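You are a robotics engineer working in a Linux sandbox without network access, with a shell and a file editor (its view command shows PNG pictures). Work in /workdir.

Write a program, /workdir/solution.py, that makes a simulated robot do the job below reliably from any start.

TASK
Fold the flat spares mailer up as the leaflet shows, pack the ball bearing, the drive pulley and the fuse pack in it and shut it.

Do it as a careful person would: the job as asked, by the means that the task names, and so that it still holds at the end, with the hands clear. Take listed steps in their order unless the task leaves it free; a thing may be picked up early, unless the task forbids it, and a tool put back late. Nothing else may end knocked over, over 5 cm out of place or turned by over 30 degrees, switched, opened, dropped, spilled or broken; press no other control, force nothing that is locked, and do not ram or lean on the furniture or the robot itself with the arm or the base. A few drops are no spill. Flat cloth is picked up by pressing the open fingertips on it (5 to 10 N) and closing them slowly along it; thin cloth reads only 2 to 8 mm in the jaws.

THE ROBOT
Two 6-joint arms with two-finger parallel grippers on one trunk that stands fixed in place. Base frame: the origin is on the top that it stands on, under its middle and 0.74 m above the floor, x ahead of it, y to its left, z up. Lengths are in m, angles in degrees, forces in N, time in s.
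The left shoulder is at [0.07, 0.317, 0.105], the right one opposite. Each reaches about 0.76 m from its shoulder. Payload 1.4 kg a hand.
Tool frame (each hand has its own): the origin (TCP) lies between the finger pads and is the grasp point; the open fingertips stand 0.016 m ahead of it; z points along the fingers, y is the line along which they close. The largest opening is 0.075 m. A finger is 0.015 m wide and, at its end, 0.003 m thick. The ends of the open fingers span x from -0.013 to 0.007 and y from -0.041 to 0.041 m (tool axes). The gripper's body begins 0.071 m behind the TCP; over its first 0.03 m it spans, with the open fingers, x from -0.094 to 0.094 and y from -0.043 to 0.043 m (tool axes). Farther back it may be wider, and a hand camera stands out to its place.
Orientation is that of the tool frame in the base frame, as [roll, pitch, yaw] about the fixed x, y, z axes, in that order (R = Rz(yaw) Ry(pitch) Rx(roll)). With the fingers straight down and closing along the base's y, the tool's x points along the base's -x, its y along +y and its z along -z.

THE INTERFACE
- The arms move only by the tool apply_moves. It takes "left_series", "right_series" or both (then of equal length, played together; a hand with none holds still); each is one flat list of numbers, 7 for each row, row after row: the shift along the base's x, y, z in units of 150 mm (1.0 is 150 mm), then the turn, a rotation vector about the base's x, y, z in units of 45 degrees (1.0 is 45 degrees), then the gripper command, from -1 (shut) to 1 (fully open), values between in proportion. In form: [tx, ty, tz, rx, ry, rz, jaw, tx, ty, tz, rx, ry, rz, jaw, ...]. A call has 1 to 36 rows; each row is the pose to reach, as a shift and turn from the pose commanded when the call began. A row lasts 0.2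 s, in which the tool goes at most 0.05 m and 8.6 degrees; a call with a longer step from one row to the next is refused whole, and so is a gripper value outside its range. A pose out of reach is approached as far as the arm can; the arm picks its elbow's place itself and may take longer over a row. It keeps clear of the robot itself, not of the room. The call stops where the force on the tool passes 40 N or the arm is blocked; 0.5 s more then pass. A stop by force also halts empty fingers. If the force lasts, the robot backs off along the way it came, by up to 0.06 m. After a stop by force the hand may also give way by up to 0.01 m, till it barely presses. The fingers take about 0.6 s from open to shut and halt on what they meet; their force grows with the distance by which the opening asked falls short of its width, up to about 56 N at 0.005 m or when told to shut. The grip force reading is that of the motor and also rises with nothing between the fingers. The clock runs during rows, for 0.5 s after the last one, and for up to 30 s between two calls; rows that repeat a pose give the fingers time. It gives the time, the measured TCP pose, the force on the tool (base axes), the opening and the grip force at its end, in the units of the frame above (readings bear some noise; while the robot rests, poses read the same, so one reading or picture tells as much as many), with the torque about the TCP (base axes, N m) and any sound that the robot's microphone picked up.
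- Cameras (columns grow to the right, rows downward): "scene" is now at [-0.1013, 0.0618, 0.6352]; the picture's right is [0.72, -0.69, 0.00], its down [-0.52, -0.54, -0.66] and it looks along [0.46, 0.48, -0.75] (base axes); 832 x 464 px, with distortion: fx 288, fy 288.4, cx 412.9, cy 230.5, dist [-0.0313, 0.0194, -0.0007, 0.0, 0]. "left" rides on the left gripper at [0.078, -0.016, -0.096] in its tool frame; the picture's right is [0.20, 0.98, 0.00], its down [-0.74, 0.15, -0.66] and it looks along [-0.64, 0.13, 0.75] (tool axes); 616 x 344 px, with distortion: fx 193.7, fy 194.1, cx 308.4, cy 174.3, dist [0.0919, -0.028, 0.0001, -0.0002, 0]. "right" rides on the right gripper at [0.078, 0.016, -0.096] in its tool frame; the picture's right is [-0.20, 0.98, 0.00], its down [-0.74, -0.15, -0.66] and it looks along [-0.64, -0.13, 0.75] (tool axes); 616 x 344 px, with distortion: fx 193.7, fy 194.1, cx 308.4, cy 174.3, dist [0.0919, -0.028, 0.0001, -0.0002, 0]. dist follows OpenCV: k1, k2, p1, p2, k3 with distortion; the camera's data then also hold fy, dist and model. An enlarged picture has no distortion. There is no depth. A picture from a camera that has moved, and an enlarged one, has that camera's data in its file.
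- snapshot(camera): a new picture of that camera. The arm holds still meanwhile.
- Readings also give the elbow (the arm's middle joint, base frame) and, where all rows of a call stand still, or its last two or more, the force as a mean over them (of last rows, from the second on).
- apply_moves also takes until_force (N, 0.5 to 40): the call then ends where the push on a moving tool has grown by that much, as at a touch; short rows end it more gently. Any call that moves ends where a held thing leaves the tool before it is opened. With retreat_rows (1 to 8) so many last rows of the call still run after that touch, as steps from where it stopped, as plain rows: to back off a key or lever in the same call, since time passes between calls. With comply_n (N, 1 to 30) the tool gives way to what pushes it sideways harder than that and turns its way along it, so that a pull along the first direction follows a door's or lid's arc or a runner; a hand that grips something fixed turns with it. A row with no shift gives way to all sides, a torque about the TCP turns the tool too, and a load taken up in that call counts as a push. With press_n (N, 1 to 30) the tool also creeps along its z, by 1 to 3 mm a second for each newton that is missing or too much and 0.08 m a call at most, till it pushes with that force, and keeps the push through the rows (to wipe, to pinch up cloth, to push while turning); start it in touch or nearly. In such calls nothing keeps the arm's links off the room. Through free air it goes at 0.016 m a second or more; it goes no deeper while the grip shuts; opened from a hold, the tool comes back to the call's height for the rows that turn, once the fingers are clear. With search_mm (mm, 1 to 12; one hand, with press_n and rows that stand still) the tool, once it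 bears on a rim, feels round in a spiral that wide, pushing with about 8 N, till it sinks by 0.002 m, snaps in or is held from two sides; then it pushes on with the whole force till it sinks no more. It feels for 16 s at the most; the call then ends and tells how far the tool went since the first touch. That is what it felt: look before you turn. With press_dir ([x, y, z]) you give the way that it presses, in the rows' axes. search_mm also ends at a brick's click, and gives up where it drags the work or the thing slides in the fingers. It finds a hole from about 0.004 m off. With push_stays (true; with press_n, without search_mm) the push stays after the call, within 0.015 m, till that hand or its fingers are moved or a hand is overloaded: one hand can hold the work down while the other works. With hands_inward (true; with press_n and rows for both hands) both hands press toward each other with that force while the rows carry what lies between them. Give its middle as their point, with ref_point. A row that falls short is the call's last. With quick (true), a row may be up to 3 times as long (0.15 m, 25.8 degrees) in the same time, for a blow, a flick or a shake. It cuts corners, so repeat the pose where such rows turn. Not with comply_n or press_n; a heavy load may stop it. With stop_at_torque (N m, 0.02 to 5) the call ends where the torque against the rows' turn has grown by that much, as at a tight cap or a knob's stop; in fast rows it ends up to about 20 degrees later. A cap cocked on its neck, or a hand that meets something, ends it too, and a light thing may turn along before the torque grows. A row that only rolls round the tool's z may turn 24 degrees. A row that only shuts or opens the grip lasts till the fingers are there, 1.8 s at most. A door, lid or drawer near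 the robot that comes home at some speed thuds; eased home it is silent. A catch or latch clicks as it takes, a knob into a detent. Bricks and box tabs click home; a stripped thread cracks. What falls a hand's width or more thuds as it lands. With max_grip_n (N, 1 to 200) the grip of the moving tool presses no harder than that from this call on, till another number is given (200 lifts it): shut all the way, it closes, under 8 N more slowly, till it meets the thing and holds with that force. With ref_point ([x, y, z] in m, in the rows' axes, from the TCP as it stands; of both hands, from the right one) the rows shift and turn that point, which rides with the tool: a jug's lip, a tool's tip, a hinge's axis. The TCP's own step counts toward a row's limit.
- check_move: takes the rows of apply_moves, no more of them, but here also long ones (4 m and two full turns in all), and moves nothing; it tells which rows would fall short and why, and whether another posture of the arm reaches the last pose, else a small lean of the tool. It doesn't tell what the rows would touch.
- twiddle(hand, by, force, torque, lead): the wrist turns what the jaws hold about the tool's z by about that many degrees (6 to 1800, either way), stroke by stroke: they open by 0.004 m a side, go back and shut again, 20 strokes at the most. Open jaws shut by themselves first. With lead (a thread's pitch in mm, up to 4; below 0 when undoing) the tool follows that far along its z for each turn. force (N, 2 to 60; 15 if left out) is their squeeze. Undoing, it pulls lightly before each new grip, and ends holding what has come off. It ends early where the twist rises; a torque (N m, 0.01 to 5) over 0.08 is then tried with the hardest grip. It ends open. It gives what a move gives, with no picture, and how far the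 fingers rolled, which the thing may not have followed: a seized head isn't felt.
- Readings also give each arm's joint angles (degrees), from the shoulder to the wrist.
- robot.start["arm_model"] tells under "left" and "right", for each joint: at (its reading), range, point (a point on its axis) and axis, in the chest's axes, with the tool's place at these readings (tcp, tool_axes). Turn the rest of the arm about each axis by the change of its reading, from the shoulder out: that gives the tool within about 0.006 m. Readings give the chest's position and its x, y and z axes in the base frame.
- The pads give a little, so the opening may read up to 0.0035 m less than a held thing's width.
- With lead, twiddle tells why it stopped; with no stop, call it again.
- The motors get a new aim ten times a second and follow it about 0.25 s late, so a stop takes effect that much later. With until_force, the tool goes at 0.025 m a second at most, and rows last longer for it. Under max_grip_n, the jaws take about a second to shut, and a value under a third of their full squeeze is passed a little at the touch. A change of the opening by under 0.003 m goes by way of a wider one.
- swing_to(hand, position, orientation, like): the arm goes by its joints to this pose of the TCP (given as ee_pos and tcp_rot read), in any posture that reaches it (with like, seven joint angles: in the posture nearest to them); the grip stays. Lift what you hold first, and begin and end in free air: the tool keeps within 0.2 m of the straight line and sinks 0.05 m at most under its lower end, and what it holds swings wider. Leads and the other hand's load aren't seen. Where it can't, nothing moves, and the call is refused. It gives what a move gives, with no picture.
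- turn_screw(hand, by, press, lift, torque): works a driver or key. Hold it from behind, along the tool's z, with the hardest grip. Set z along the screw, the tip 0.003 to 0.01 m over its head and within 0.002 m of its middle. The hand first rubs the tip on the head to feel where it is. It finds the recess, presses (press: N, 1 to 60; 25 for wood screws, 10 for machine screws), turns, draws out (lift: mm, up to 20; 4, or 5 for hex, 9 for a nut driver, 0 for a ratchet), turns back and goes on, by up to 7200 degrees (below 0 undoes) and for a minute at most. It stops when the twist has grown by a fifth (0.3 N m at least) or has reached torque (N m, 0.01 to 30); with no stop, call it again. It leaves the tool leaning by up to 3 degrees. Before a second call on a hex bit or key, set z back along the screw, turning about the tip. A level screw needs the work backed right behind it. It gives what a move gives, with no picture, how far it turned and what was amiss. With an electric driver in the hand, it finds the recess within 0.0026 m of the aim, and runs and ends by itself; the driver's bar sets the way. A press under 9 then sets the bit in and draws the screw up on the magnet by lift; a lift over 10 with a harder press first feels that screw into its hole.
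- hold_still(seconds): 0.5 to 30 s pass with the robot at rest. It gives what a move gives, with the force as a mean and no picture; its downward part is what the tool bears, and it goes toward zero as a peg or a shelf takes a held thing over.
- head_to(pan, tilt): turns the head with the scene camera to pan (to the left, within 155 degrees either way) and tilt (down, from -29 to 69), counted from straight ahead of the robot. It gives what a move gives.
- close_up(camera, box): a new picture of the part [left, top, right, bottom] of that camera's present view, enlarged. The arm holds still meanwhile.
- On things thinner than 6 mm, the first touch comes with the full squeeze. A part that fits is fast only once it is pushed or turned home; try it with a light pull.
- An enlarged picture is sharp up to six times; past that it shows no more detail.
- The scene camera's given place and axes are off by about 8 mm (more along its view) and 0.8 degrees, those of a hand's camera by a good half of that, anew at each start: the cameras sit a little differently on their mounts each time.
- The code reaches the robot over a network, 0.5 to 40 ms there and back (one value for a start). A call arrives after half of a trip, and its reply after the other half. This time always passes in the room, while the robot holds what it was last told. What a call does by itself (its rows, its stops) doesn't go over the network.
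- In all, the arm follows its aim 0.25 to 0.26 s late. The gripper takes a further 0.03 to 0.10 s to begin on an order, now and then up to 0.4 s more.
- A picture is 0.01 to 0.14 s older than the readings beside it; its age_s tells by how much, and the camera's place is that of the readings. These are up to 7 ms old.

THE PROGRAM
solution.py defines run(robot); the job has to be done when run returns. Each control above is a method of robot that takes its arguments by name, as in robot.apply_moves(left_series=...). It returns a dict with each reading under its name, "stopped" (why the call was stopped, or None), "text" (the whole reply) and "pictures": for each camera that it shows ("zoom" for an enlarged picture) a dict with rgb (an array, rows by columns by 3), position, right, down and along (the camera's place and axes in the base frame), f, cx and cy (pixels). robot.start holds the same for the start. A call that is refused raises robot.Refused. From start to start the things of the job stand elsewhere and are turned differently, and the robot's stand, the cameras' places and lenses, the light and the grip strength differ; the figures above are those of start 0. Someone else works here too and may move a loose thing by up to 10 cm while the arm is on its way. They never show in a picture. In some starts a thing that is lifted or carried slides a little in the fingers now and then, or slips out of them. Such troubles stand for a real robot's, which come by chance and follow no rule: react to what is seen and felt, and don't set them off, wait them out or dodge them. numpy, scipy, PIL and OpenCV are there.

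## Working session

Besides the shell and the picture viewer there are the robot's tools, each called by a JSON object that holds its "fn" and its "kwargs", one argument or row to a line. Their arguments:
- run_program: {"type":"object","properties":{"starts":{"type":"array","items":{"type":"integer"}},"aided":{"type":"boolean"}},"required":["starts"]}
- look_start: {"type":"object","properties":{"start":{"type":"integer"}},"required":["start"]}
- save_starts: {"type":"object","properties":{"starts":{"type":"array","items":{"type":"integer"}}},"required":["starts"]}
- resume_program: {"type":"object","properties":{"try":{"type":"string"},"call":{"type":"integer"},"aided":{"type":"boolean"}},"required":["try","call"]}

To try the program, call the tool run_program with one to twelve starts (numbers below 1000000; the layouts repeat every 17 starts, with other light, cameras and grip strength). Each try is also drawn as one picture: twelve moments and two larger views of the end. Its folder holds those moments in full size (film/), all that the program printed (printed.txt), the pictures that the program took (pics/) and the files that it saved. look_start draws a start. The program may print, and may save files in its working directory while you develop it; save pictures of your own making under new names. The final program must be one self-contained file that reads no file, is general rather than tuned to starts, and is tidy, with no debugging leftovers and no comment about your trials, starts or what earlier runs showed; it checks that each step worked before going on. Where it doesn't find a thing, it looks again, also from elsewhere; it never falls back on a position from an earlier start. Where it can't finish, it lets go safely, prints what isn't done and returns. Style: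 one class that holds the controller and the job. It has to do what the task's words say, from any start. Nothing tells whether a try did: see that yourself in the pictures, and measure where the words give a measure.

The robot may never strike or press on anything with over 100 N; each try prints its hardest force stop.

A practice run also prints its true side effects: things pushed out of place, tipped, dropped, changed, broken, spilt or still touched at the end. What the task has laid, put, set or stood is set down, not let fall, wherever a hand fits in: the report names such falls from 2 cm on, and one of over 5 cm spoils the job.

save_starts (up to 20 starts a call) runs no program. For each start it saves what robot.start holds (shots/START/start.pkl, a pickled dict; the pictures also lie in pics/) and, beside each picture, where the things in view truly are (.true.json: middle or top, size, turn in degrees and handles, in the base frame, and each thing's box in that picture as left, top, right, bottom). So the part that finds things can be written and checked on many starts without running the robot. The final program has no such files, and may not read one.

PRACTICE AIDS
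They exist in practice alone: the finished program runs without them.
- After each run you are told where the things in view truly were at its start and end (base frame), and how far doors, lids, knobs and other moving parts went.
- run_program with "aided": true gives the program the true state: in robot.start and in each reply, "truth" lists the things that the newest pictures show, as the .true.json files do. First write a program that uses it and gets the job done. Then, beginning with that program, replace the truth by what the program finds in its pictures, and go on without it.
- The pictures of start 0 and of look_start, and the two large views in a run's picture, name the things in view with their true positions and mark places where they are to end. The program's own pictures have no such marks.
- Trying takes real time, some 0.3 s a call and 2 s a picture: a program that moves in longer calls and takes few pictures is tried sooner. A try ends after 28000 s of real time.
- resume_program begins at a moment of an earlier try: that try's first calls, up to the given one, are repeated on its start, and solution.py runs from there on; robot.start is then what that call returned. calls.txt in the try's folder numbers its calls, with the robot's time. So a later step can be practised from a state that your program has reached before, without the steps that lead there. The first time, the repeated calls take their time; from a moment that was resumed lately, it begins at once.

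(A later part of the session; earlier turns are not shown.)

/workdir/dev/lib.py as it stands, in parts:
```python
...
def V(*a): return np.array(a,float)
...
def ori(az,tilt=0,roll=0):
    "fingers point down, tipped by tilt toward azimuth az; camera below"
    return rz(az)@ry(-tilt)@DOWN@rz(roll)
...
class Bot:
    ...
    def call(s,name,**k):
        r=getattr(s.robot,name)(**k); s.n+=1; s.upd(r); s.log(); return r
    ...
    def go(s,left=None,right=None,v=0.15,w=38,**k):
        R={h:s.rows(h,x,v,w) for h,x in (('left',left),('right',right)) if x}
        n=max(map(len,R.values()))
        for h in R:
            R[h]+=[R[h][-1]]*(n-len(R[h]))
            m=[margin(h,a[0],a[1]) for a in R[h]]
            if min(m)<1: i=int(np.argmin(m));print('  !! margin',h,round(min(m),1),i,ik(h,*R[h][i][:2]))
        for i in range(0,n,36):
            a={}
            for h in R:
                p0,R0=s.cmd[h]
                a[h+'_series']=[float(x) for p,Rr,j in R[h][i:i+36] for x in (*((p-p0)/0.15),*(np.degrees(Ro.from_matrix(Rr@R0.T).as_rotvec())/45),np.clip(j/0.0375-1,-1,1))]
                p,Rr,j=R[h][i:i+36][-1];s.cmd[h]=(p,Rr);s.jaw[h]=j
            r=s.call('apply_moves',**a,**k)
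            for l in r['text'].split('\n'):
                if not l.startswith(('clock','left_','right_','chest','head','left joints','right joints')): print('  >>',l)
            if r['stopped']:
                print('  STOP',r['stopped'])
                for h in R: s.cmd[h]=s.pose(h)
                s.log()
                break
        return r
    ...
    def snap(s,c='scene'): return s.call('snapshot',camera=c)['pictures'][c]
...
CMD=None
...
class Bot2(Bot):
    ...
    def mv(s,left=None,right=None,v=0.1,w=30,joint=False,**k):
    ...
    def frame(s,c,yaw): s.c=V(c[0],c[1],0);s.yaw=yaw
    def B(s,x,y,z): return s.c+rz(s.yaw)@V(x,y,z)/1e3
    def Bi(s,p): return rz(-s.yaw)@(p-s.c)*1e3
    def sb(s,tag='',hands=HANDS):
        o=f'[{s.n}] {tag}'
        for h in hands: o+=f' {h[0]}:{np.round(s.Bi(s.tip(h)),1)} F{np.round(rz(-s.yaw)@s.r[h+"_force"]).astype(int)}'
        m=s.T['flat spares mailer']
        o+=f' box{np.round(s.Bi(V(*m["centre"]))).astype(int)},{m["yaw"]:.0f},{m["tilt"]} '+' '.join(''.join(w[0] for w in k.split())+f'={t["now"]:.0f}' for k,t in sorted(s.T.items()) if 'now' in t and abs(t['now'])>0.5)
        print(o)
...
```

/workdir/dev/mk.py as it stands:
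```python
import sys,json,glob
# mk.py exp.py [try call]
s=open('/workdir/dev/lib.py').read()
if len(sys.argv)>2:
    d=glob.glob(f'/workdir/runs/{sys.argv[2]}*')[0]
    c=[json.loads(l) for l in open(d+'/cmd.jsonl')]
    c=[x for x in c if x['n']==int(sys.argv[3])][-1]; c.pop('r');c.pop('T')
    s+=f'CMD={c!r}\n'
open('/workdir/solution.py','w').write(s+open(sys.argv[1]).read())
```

{"fn": "resume_program", "kwargs": {
  "try": "012_start2",
  "call": 26,
  "aided": true
}}

```text
start 2: the program ran to its end; ended at 58 s after 21 calls; force stops 0; side effects: kit box is still touched; picture: runs/013_start2/film.png
truly, at the start (base frame, m): flat spares mailer middle [0.254, 0.2, 0.002], turned 94.0 degrees; ball bearing middle [0.405, 0.453, 0.009], turned 162.0 degrees; flat spares mailer inside top [0.252, 0.199, 0.003], turned 94.0 degrees; drive pulley middle [0.432, -0.058, 0.009], turned 132.0 degrees; fuse pack middle [0.292, 0.459, 0.009], turned -107.0 degrees; leaflet middle [0.094, 0.65, 0.133], turned 77.0 degrees; flat spares mailer right side middle [0.245, 0.315, 0.002], turned to 0.0 degrees (shut 90.0, open 0.0); flat spares mailer right back ear middle [0.153, 0.308, 0.002], turned to 0.0 degrees (shut 90.0, open 0.0); flat spares mailer right front ear middle [0.34, 0.322, 0.002], turned to -0.0 degrees (shut 90.0, open 0.0); flat spares mailer right lid wing middle [0.062, 0.291, 0.002], turned to 0.0 degrees (shut 90.0, open 0.0); flat spares mailer left front ear middle [0.357, 0.091, 0.002], turned to -0.0 degrees (shut 90.0, open 0.0); flat spares mailer left side middle [0.262, 0.084, 0.002], turned to 0.0 degrees (shut 90.0, open 0.0); flat spares mailer back wall middle [0.161, 0.193, 0.002], turned to -0.0 degrees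 (shut 90.0, open 0.0)
truly, at the end (base frame, m): flat spares mailer middle [0.255, 0.202, 0.002], turned 95.0 degrees; ball bearing middle [0.405, 0.453, 0.009], turned 162.0 degrees; flat spares mailer inside top [0.253, 0.202, 0.003], turned 95.0 degrees; drive pulley middle [0.432, -0.058, 0.009], turned 132.0 degrees; fuse pack middle [0.292, 0.459, 0.009], turned -107.0 degrees; flat spares mailer right side middle [0.245, 0.317, 0.002], turned to 0.1 degrees (shut 90.0, open 0.0); flat spares mailer left side middle [0.264, 0.087, 0.006], turned to 11.1 degrees (shut 90.0, open 0.0); flat spares mailer front wall middle [0.348, 0.21, 0.002], turned to 0.0 degrees (shut 90.0, open 0.0); flat spares mailer right front ear middle [0.34, 0.325, 0.002], turned to 0.0 degrees (shut 90.0, open 0.0); flat spares mailer left front ear middle [0.359, 0.095, 0.006], turned to -0.0 degrees (shut 90.0, open 0.0); flat spares mailer back wall middle [0.162, 0.194, 0.002], turned to 0.1 degrees (shut 90.0, open 0.0); flat spares mailer wall top middle [0.375, 0.212, 0.002], turned to -0.0 degrees (shut 90.0, open 0.0); flat spares mailer right back ear middle [0.153, 0.309, 0.002], turned to 0.1 degrees (shut 90.0, open 0.0); flat spares mailer left back ear middle [0.172, 0.08, 0.006], turned to 0.0 degrees (shut 90.0, open 0.0); flat spares mailer inner wall middle [0.402, 0.214, 0.002], turned to -0.0 degrees (shut 90.0, open 0.0); flat spares mailer lid middle [0.074, 0.187, 0.002], turned to -0.1 degrees (shut 90.0, open 0.0)
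truly, parts that move: flat spares mailer right side turns from 90 (shut) to 0 (open) degrees: 0 at the start, 0 to 0.1 on the way, 0.1 at the end; flat spares mailer right back ear turns from 90 (shut) to 0 (open) degrees: 0 at the start, 0 to 0.1 on the way, 0.1 at the end; flat spares mailer right front ear turns from 90 (shut) to 0 (open) degrees: -0 at the start, -0 to -0 on the way, 0 at the end; flat spares mailer right lid wing turns from 90 (shut) to 0 (open) degrees: 0 at the start, 0 to 0 on the way, 0 at the end; flat spares mailer left front ear turns from 90 (shut) to 0 (open) degrees: -0 at the start, -0 to -0 on the way, -0 at the end; flat spares mailer left side turns from 90 (shut) to 0 (open) degrees: 0 at the start, 0 to 16.5 on the way, 11.1 at the end; flat spares mailer back wall turns from 90 (shut) to 0 (open) degrees: -0 at the start, -0 to 0.1 on the way, 0.1 at the end; flat spares mailer front wall turns from 90 (shut) to 0 (open) degrees: 0 at the start, 0 to 0 on the way, 0 at the end
[27] (3, 14) r:[-69.4   0.7 139.4] F[ 1 -1 -1] box[ 2 -1  2],95,0 ls=11
[28] (6, 18) r:[-68.1   2.  143. ] F[-1  0 -3] box[ 2 -1  2],95,0 ls=11
[29] (9, 21) r:[-69.3   7.6 132.7] F[-4  2 -3] box[ 2 -1  2],95,0 ls=11
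[30] (12, 24) r:[-76.4   9.6 114.5] F[-5  4 -1] box[ 2 -1  2],95,0 ls=11
[33] (16, 26) r:[-80.    7.4  94.1] F[-5  4 -1] box[ 2 -1  2],95,0 ls=11
[34] (28, 26) r:[-72.5   2.   92.4] F[-7  4  0] box[ 2 -1  2],95,0 ls=11
[35] (40, 28) r:[-63.5   0.3  91.5] F[-7  4  0] box[ 2 -1  2],95,0 ls=11
[36] (50, 32) r:[-53.5   0.8  95.4] F[-6  4 -1] box[ 2 -1  2],95,0 ls=11
[37] (0, 30) r:[-107.8   -3.    85. ] F[ 5 -3 -1] box[ 2 -1  2],95,0 ls=11
[38] (50, 32) r:[-55.9   2.9  90.1] F[-6  3  1] box[ 2 -1  2],95,0 ls=11
[39] (62, 30) r:[-45.    2.   88.3] F[-6  3  1] box[ 2 -1  2],95,0 ls=11
[40] (10, 30) r:[-98.5  -4.7  83.9] F[ 6 -3  0] box[ 2 -1  2],95,0 ls=11
[41] (50, 32) r:[-55.3   3.7  90.6] F[-7  3  0] box[ 2 -1  2],95,0 ls=11
[42] (74, 23) r:[-36.7   4.9  70.8] F[-7  3  0] box[ 2 -1  2],95,0 ls=11
[45] (10, 34) r:[-98.2  -5.2  89.4] F[ 6 -3 -1] box[ 2 -1  2],95,0 ls=11
[46]  l:[ 53.2 -12.1   1.8] F[ 1 -1 24] r:[-99.9  -4.2  87. ] F[ 5 -3 -2] box[ 2 -1  2],95,0 ls=11
[47]  l:[ 53.2 -12.1   1.8] F[ 1 -1 23] r:[-100.4   -4.    86.7] F[ 3 -1 -1] box[ 2 -1  2],95,0 ls=11
```

```bash
cd /workdir
cat > dev/e5.py <<'E'
def run(robot):
    b=Bot2(robot,CMD);b.frame((0.255,0.202),95);B=b.B;D=b.D;yaw=b.yaw
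    h='right';R=ori(yaw-10,40,-90)
    b.mv(right=[W(p=B(-160,0,30),R=R,j=0),W(p=B(-150,0,13))]);b.sb(0,[h])
    for x,z in ((-122,14),(-122,24),(-150,20),(-115,30),(-105,35),(-140,30),(-80,40),(-120,40),(-65,40),(-110,40),(-50,35),(-110,40),(-40,22),(-110,40)):
        b.mv(right=W(p=B(x,0,z)),v=0.05);b.sb((x,z),['right'])
        if z in(22,):b.snap(h);b.snap()
    b.call('hold_still',seconds=3);b.sb()
    b.call('hold_still',seconds=10);b.sb()
E
python3 dev/mk.py dev/e5.py 013 47
```

```text
(no output)
```

{"fn": "resume_program", "kwargs": {
  "try": "013_start2",
  "call": 47,
  "aided": true
}}

```text
start 2: the program ran to its end; ended at 96 s after 19 calls; force stops 1, the hardest at 40 N; side effects: kit box is still touched; picture: runs/014_start2/film.png
truly, at the start (base frame, m): flat spares mailer middle [0.254, 0.2, 0.002], turned 94.0 degrees; ball bearing middle [0.405, 0.453, 0.009], turned 162.0 degrees; flat spares mailer inside top [0.252, 0.199, 0.003], turned 94.0 degrees; drive pulley middle [0.432, -0.058, 0.009], turned 132.0 degrees; fuse pack middle [0.292, 0.459, 0.009], turned -107.0 degrees; leaflet middle [0.094, 0.65, 0.133], turned 77.0 degrees; flat spares mailer right side middle [0.245, 0.315, 0.002], turned to 0.0 degrees (shut 90.0, open 0.0); flat spares mailer right back ear middle [0.153, 0.308, 0.002], turned to 0.0 degrees (shut 90.0, open 0.0); flat spares mailer right front ear middle [0.34, 0.322, 0.002], turned to -0.0 degrees (shut 90.0, open 0.0); flat spares mailer right lid wing middle [0.062, 0.291, 0.002], turned to 0.0 degrees (shut 90.0, open 0.0); flat spares mailer left front ear middle [0.357, 0.091, 0.002], turned to -0.0 degrees (shut 90.0, open 0.0); flat spares mailer left side middle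 [0.262, 0.084, 0.002], turned to 0.0 degrees (shut 90.0, open 0.0); flat spares mailer back wall middle [0.161, 0.193, 0.002], turned to -0.0 degrees (shut 90.0, open 0.0)
truly, at the end (base frame, m): flat spares mailer middle [0.255, 0.203, 0.002], turned 95.0 degrees; ball bearing middle [0.405, 0.453, 0.009], turned 162.0 degrees; flat spares mailer inside top [0.253, 0.203, 0.003], turned 95.0 degrees; drive pulley middle [0.432, -0.058, 0.009], turned 132.0 degrees; fuse pack middle [0.292, 0.459, 0.009], turned -107.0 degrees; flat spares mailer left side middle [0.265, 0.088, 0.005], turned to 8.9 degrees (shut 90.0, open 0.0); flat spares mailer right side middle [0.245, 0.318, 0.002], turned to 0.1 degrees (shut 90.0, open 0.0); flat spares mailer left back ear middle [0.172, 0.08, 0.005], turned to 0.0 degrees (shut 90.0, open 0.0); flat spares mailer front wall middle [0.348, 0.211, 0.002], turned to 0.0 degrees (shut 90.0, open 0.0); flat spares mailer left front ear middle [0.359, 0.096, 0.005], turned to -0.0 degrees (shut 90.0, open 0.0); flat spares mailer right front ear middle [0.34, 0.326, 0.002], turned to 0.0 degrees (shut 90.0, open 0.0); flat spares mailer back wall middle [0.162, 0.195, 0.002], turned to 0.0 degrees (shut 90.0, open 0.0); flat spares mailer wall top middle [0.375, 0.213, 0.002], turned to -0.0 degrees (shut 90.0, open 0.0); flat spares mailer right back ear middle [0.153, 0.31, 0.002], turned to 0.1 degrees (shut 90.0, open 0.0); flat spares mailer inner wall middle [0.402, 0.216, 0.002], turned to -0.0 degrees (shut 90.0, open 0.0); flat spares mailer left lid wing middle [0.08, 0.083, 0.002], turned to -0.0 degrees (shut 90.0, open 0.0)
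truly, parts that move: flat spares mailer right side turns from 90 (shut) to 0 (open) degrees: 0 at the start, 0 to 0.1 on the way, 0.1 at the end; flat spares mailer right back ear turns from 90 (shut) to 0 (open) degrees: 0 at the start, 0 to 0.1 on the way, 0.1 at the end; flat spares mailer right front ear turns from 90 (shut) to 0 (open) degrees: -0 at the start, -0 to -0 on the way, 0 at the end; flat spares mailer right lid wing turns from 90 (shut) to 0 (open) degrees: 0 at the start, 0 to 0 on the way, 0 at the end; flat spares mailer left front ear turns from 90 (shut) to 0 (open) degrees: -0 at the start, -0 to -0 on the way, -0 at the end; flat spares mailer left side turns from 90 (shut) to 0 (open) degrees: 0 at the start, 0 to 16.5 on the way, 8.9 at the end; flat spares mailer back wall turns from 90 (shut) to 0 (open) degrees: -0 at the start, -0 to 0.1 on the way, 0 at the end; flat spares mailer front wall turns from 90 (shut) to 0 (open) degrees: 0 at the start, 0 to 0 on the way, 0 at the end
  >> stops so far: 1, the hardest at 40 N
  >> stopped in row 6 (right hand): the force on the tool passed its limit at 40 N (the readings are from after the stop); the commanded pose is now the measured one
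  STOP stopped in row 6 (right hand): the force on the tool passed its limit at 40 N (the readings are from after the stop); the commanded pose is now the measured one
[48] 0 r:[-150.6    3.4   15.3] F[ 0  0 -1] box[0 0 2],95,0 ls=11
  >> stops so far: 1, the hardest at 40 N
[49] (-122, 14) r:[-129.3    1.8   12. ] F[-10   6   3] box[0 0 2],95,0 ls=11
  >> stops so far: 1, the hardest at 40 N
[50] (-122, 24) r:[-129.2    1.5   14. ] F[-3  1 -4] box[1 0 2],95,0 ls=12
  >> stops so far: 1, the hardest at 40 N
[51] (-150, 20) r:[-155.7   -0.2   15.3] F[ 6 -3 -1] box[1 0 2],95,0 ls=13
  >> stops so far: 1, the hardest at 40 N
[52] (-115, 30) r:[-127.1    1.4   22. ] F[-7  3  0] box[1 0 2],95,0 ls=10
  >> stops so far: 1, the hardest at 40 N
[53] (-105, 35) r:[-112.1    1.4   30.9] F[-5  3  0] box[1 0 2],95,0 ls=9
  >> stops so far: 1, the hardest at 40 N
[54] (-140, 30) r:[-147.2    2.1   21.4] F[ 6 -4 -1] box[1 0 2],95,0 ls=9
  >> stops so far: 1, the hardest at 40 N
[55] (-80, 40) r:[-85.5   2.7  34.6] F[-7  3 -1] box[1 0 2],95,0 ls=9
  >> stops so far: 1, the hardest at 40 N
[56] (-120, 40) r:[-126.     0.2   33.6] F[ 6 -3 -1] box[1 0 2],95,0 ls=9
  >> stops so far: 1, the hardest at 40 N
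[57] (-65, 40) r:[-70.8   3.2  36.1] F[-6  3  0] box[1 0 2],95,0 ls=9
  >> stops so far: 1, the hardest at 40 N
[58] (-110, 40) r:[-117.6    2.6   32.9] F[ 6 -4  0] box[1 0 2],95,0 ls=9
  >> stops so far: 1, the hardest at 40 N
[59] (-50, 35) r:[-57.6   3.4  29.9] F[-7  4  0] box[1 0 2],95,0 ls=9
  >> stops so far: 1, the hardest at 40 N
[60] (-110, 40) r:[-114.7    1.1   33.2] F[ 5 -4 -2] box[1 0 2],95,0 ls=9
  >> stops so far: 1, the hardest at 40 N
[61] (-40, 22) r:[-47.8   2.5  17.9] F[-7  2  2] box[1 0 2],95,0 ls=9
  >> stops so far: 1, the hardest at 40 N
[64] (-110, 40) r:[-114.4    0.8   35. ] F[ 6 -3 -1] box[1 0 2],95,0 ls=9
[65]  l:[ 51.7 -13.3   4. ] F[0 0 2] r:[-115.3    2.    34. ] F[ 5 -2 -1] box[1 0 2],95,0 ls=9
[66]  l:[ 51.7 -13.3   4. ] F[0 0 2] r:[-116.2    2.2   33.4] F[ 6 -2 -2] box[1 0 2],95,0 ls=9
```

```bash
cd /workdir && sed -i "s/'left joints','right joints')): print/'left joints','right joints','stops so far','stopped in')): print/; s/print('  STOP',r\['stopped'\])/print('  STOP',r['stopped'][:90])/" dev/lib.py && cat > dev/e5.py <<'E'
def run(robot):
    b=Bot2(robot,CMD);b.frame((0.255,0.202),95);B=b.B;D=b.D;yaw=b.yaw
    h='right';R=ori(yaw-10,50,-90);o=R@V(0,0.0375,0);o*=np.sign(o[2]);print(b.Bi(o+b.c))
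    b.mv(right=[W(p=B(-160,0,30)+o,R=R),W(p=B(-150,0,6)+o,v=0.02)]);b.sb(0,[h])
    for x,z in ((-115,11),(-115,22),(-108,35),(-150,30),(-135,35),(-105,40),(-140,35),(-80,42),(-120,40),(-65,42),(-110,40),(-50,35),(-110,40),(-60,40),(-40,22),(-110,40)):
        if x==-135: o*=0
        b.mv(right=W(p=B(x,0,z)+o,j=0.075*(o[2]>0)),v=0.04);b.sb((x,z),['right'])
        if z in(22,):b.snap(h);b.snap()
    b.call('hold_still',seconds=3);b.sb()
    b.call('hold_still',seconds=10);b.sb()
E
python3 dev/mk.py dev/e5.py 013 47
```

```text
(no output)
```

{"fn": "resume_program", "kwargs": {
  "try": "013_start2",
  "call": 47,
  "aided": true
}}

```text
start 2: the program ran to its end; ended at 102 s after 23 calls; force stops 1, the hardest at 40 N; side effects: kit box is still touched; picture: runs/015_start2/film.png
truly, at the start (base frame, m): flat spares mailer middle [0.254, 0.2, 0.002], turned 94.0 degrees; ball bearing middle [0.405, 0.453, 0.009], turned 162.0 degrees; flat spares mailer inside top [0.252, 0.199, 0.003], turned 94.0 degrees; drive pulley middle [0.432, -0.058, 0.009], turned 132.0 degrees; fuse pack middle [0.292, 0.459, 0.009], turned -107.0 degrees; leaflet middle [0.094, 0.65, 0.133], turned 77.0 degrees; flat spares mailer right side middle [0.245, 0.315, 0.002], turned to 0.0 degrees (shut 90.0, open 0.0); flat spares mailer right back ear middle [0.153, 0.308, 0.002], turned to 0.0 degrees (shut 90.0, open 0.0); flat spares mailer right front ear middle [0.34, 0.322, 0.002], turned to -0.0 degrees (shut 90.0, open 0.0); flat spares mailer right lid wing middle [0.062, 0.291, 0.002], turned to 0.0 degrees (shut 90.0, open 0.0); flat spares mailer left front ear middle [0.357, 0.091, 0.002], turned to -0.0 degrees (shut 90.0, open 0.0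); flat spares mailer left side middle [0.262, 0.084, 0.002], turned to 0.0 degrees (shut 90.0, open 0.0); flat spares mailer back wall middle [0.161, 0.193, 0.002], turned to -0.0 degrees (shut 90.0, open 0.0)
truly, at the end (base frame, m): flat spares mailer middle [0.254, 0.202, 0.002], turned 95.0 degrees; ball bearing middle [0.405, 0.453, 0.009], turned 162.0 degrees; flat spares mailer inside top [0.253, 0.202, 0.003], turned 95.0 degrees; drive pulley middle [0.432, -0.058, 0.009], turned 132.0 degrees; fuse pack middle [0.292, 0.459, 0.009], turned -107.0 degrees; flat spares mailer left side middle [0.264, 0.088, 0.007], turned to 13.2 degrees (shut 90.0, open 0.0); flat spares mailer right side middle [0.245, 0.318, 0.002], turned to 0.3 degrees (shut 90.0, open 0.0); flat spares mailer left front ear middle [0.358, 0.095, 0.007], turned to -0.0 degrees (shut 90.0, open 0.0); flat spares mailer front wall middle [0.347, 0.21, 0.002], turned to 0.0 degrees (shut 90.0, open 0.0); flat spares mailer left back ear middle [0.171, 0.08, 0.007], turned to 0.0 degrees (shut 90.0, open 0.0); flat spares mailer right front ear middle [0.34, 0.325, 0.002], turned to 0.0 degrees (shut 90.0, open 0.0); flat spares mailer back wall middle [0.161, 0.195, 0.002], turned to 0.0 degrees (shut 90.0, open 0.0); flat spares mailer wall top middle [0.375, 0.212, 0.002], turned to -0.0 degrees (shut 90.0, open 0.0); flat spares mailer right back ear middle [0.153, 0.31, 0.002], turned to 0.1 degrees (shut 90.0, open 0.0); flat spares mailer inner wall middle [0.401, 0.214, 0.002], turned to -0.0 degrees (shut 90.0, open 0.0); flat spares mailer left lid wing middle [0.079, 0.083, 0.002], turned to -0.0 degrees (shut 90.0, open 0.0)
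truly, parts that move: flat spares mailer right side turns from 90 (shut) to 0 (open) degrees: 0 at the start, 0 to 0.3 on the way, 0.3 at the end; flat spares mailer right back ear turns from 90 (shut) to 0 (open) degrees: 0 at the start, 0 to 0.1 on the way, 0.1 at the end; flat spares mailer right front ear turns from 90 (shut) to 0 (open) degrees: -0 at the start, -0 to -0 on the way, 0 at the end; flat spares mailer right lid wing turns from 90 (shut) to 0 (open) degrees: 0 at the start, 0 to 0 on the way, 0 at the end; flat spares mailer left front ear turns from 90 (shut) to 0 (open) degrees: -0 at the start, -0 to -0 on the way, -0 at the end; flat spares mailer left side turns from 90 (shut) to 0 (open) degrees: 0 at the start, 0 to 18.6 on the way, 13.2 at the end; flat spares mailer back wall turns from 90 (shut) to 0 (open) degrees: -0 at the start, -0 to 0.1 on the way, 0 at the end; flat spares mailer front wall turns from 90 (shut) to 0 (open) degrees: 0 at the start, 0 to 0 on the way, 0 at the end
[23.7383 -4.1857 28.7267]
[48] 0 r:[-128.    -4.7   40.9] F[-3 -1  8] box[0 0 2],95,0 ls=11
  STOP stopped in row 5 (right hand): the force on the tool passed its limit at 40 N (the reading
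[49] (-115, 11) r:[-112.1   -7.3   42.1] F[ 2 -1  0] box[0 0 2],95,0 ls=11
[50] (-115, 22) r:[-99.1  -1.9  43.8] F[-7  3 -1] box[0 0 2],95,0 ls=13
[53] (-108, 35) r:[-96.8  -2.5  48.8] F[-3 -1 -6] box[0 1 2],95,0 ls=19
[54] (-150, 30) r:[-128.8   -2.8   55.2] F[ 6 -4 -1] box[0 1 2],95,0 ls=13
[55] (-135, 35) r:[-139.6    3.    31.6] F[2 0 4] box[0 1 2],95,0 ls=13
[56] (-105, 40) r:[-107.1    2.    38.8] F[-5  2  0] box[0 1 2],95,0 ls=13
[57] (-140, 35) r:[-142.5    0.6   31.9] F[ 5 -3 -2] box[0 1 2],95,0 ls=13
[58] (-80, 42) r:[-81.8   3.   41.9] F[-6  3 -1] box[0 1 2],95,0 ls=13
[59] (-120, 40) r:[-122.7    1.8   34.8] F[ 6 -3 -1] box[0 1 2],95,0 ls=13
[60] (-65, 42) r:[-67.3   2.4  43.1] F[-6  2  1] box[0 1 2],95,0 ls=13
[61] (-110, 40) r:[-113.2    1.9   35.1] F[ 6 -2 -1] box[0 1 2],95,0 ls=13
[62] (-50, 35) r:[-54.6   3.7  32.6] F[-7  2  0] box[0 1 2],95,0 ls=13
[63] (-110, 40) r:[-111.2    0.    38.3] F[ 6 -3 -2] box[0 1 2],95,0 ls=13
[64] (-60, 40) r:[-62.3   1.9  38.4] F[-6  2  0] box[0 1 2],95,0 ls=13
[65] (-40, 22) r:[-44.6   3.8  18.6] F[-6  3  2] box[0 1 2],95,0 ls=13
[68] (-110, 40) r:[-110.6   -0.3   38.7] F[ 6 -2 -2] box[0 1 2],95,0 ls=13
[69]  l:[ 51.3 -13.3   4.1] F[0 1 2] r:[-110.8    0.3   38.3] F[ 6 -3 -3] box[0 1 2],95,0 ls=13
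[70]  l:[ 51.3 -13.3   4.1] F[0 0 2] r:[-111.7    0.7   37.7] F[ 5 -2 -2] box[0 1 2],95,0 ls=13
```

```bash
cd /workdir && ls -la && ls dev runs view | head -150
```

```text
total 48
drwxr-xr-x  8 agent agent  4096 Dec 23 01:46 .
drwxr-xr-x 22 root  root   4096 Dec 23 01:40 ..
drwxr-xr-x  2 agent agent  4096 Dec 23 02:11 dev
drwxr-xr-x  2 agent agent  4096 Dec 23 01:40 pics
drwxr-xr-x 18 agent agent  4096 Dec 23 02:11 runs
drwxr-xr-x 19 agent agent  4096 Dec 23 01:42 shots
-rw-r--r--  1 agent agent 10863 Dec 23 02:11 solution.py
drwxr-xr-x  3 agent agent  4096 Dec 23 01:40 start0
drwxr-xr-x  2 agent agent  4096 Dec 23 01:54 view
dev:
cal1.pkl
cal1.py
cal2.py
cam.py
e1.py
e2.py
e3.py
e4.py
e5.py
fit.py
lib.py
mk.py
sheet.py
true_poses.json

runs:
002_start12
003_start3
004_start3
005_start10
005_start11
005_start4
006_start11
007_start11
008_start11
009_start11
010_start2
011_start2
012_start2
013_start2
014_start2
015_start2

view:
a.png
b.png
blank.png
```

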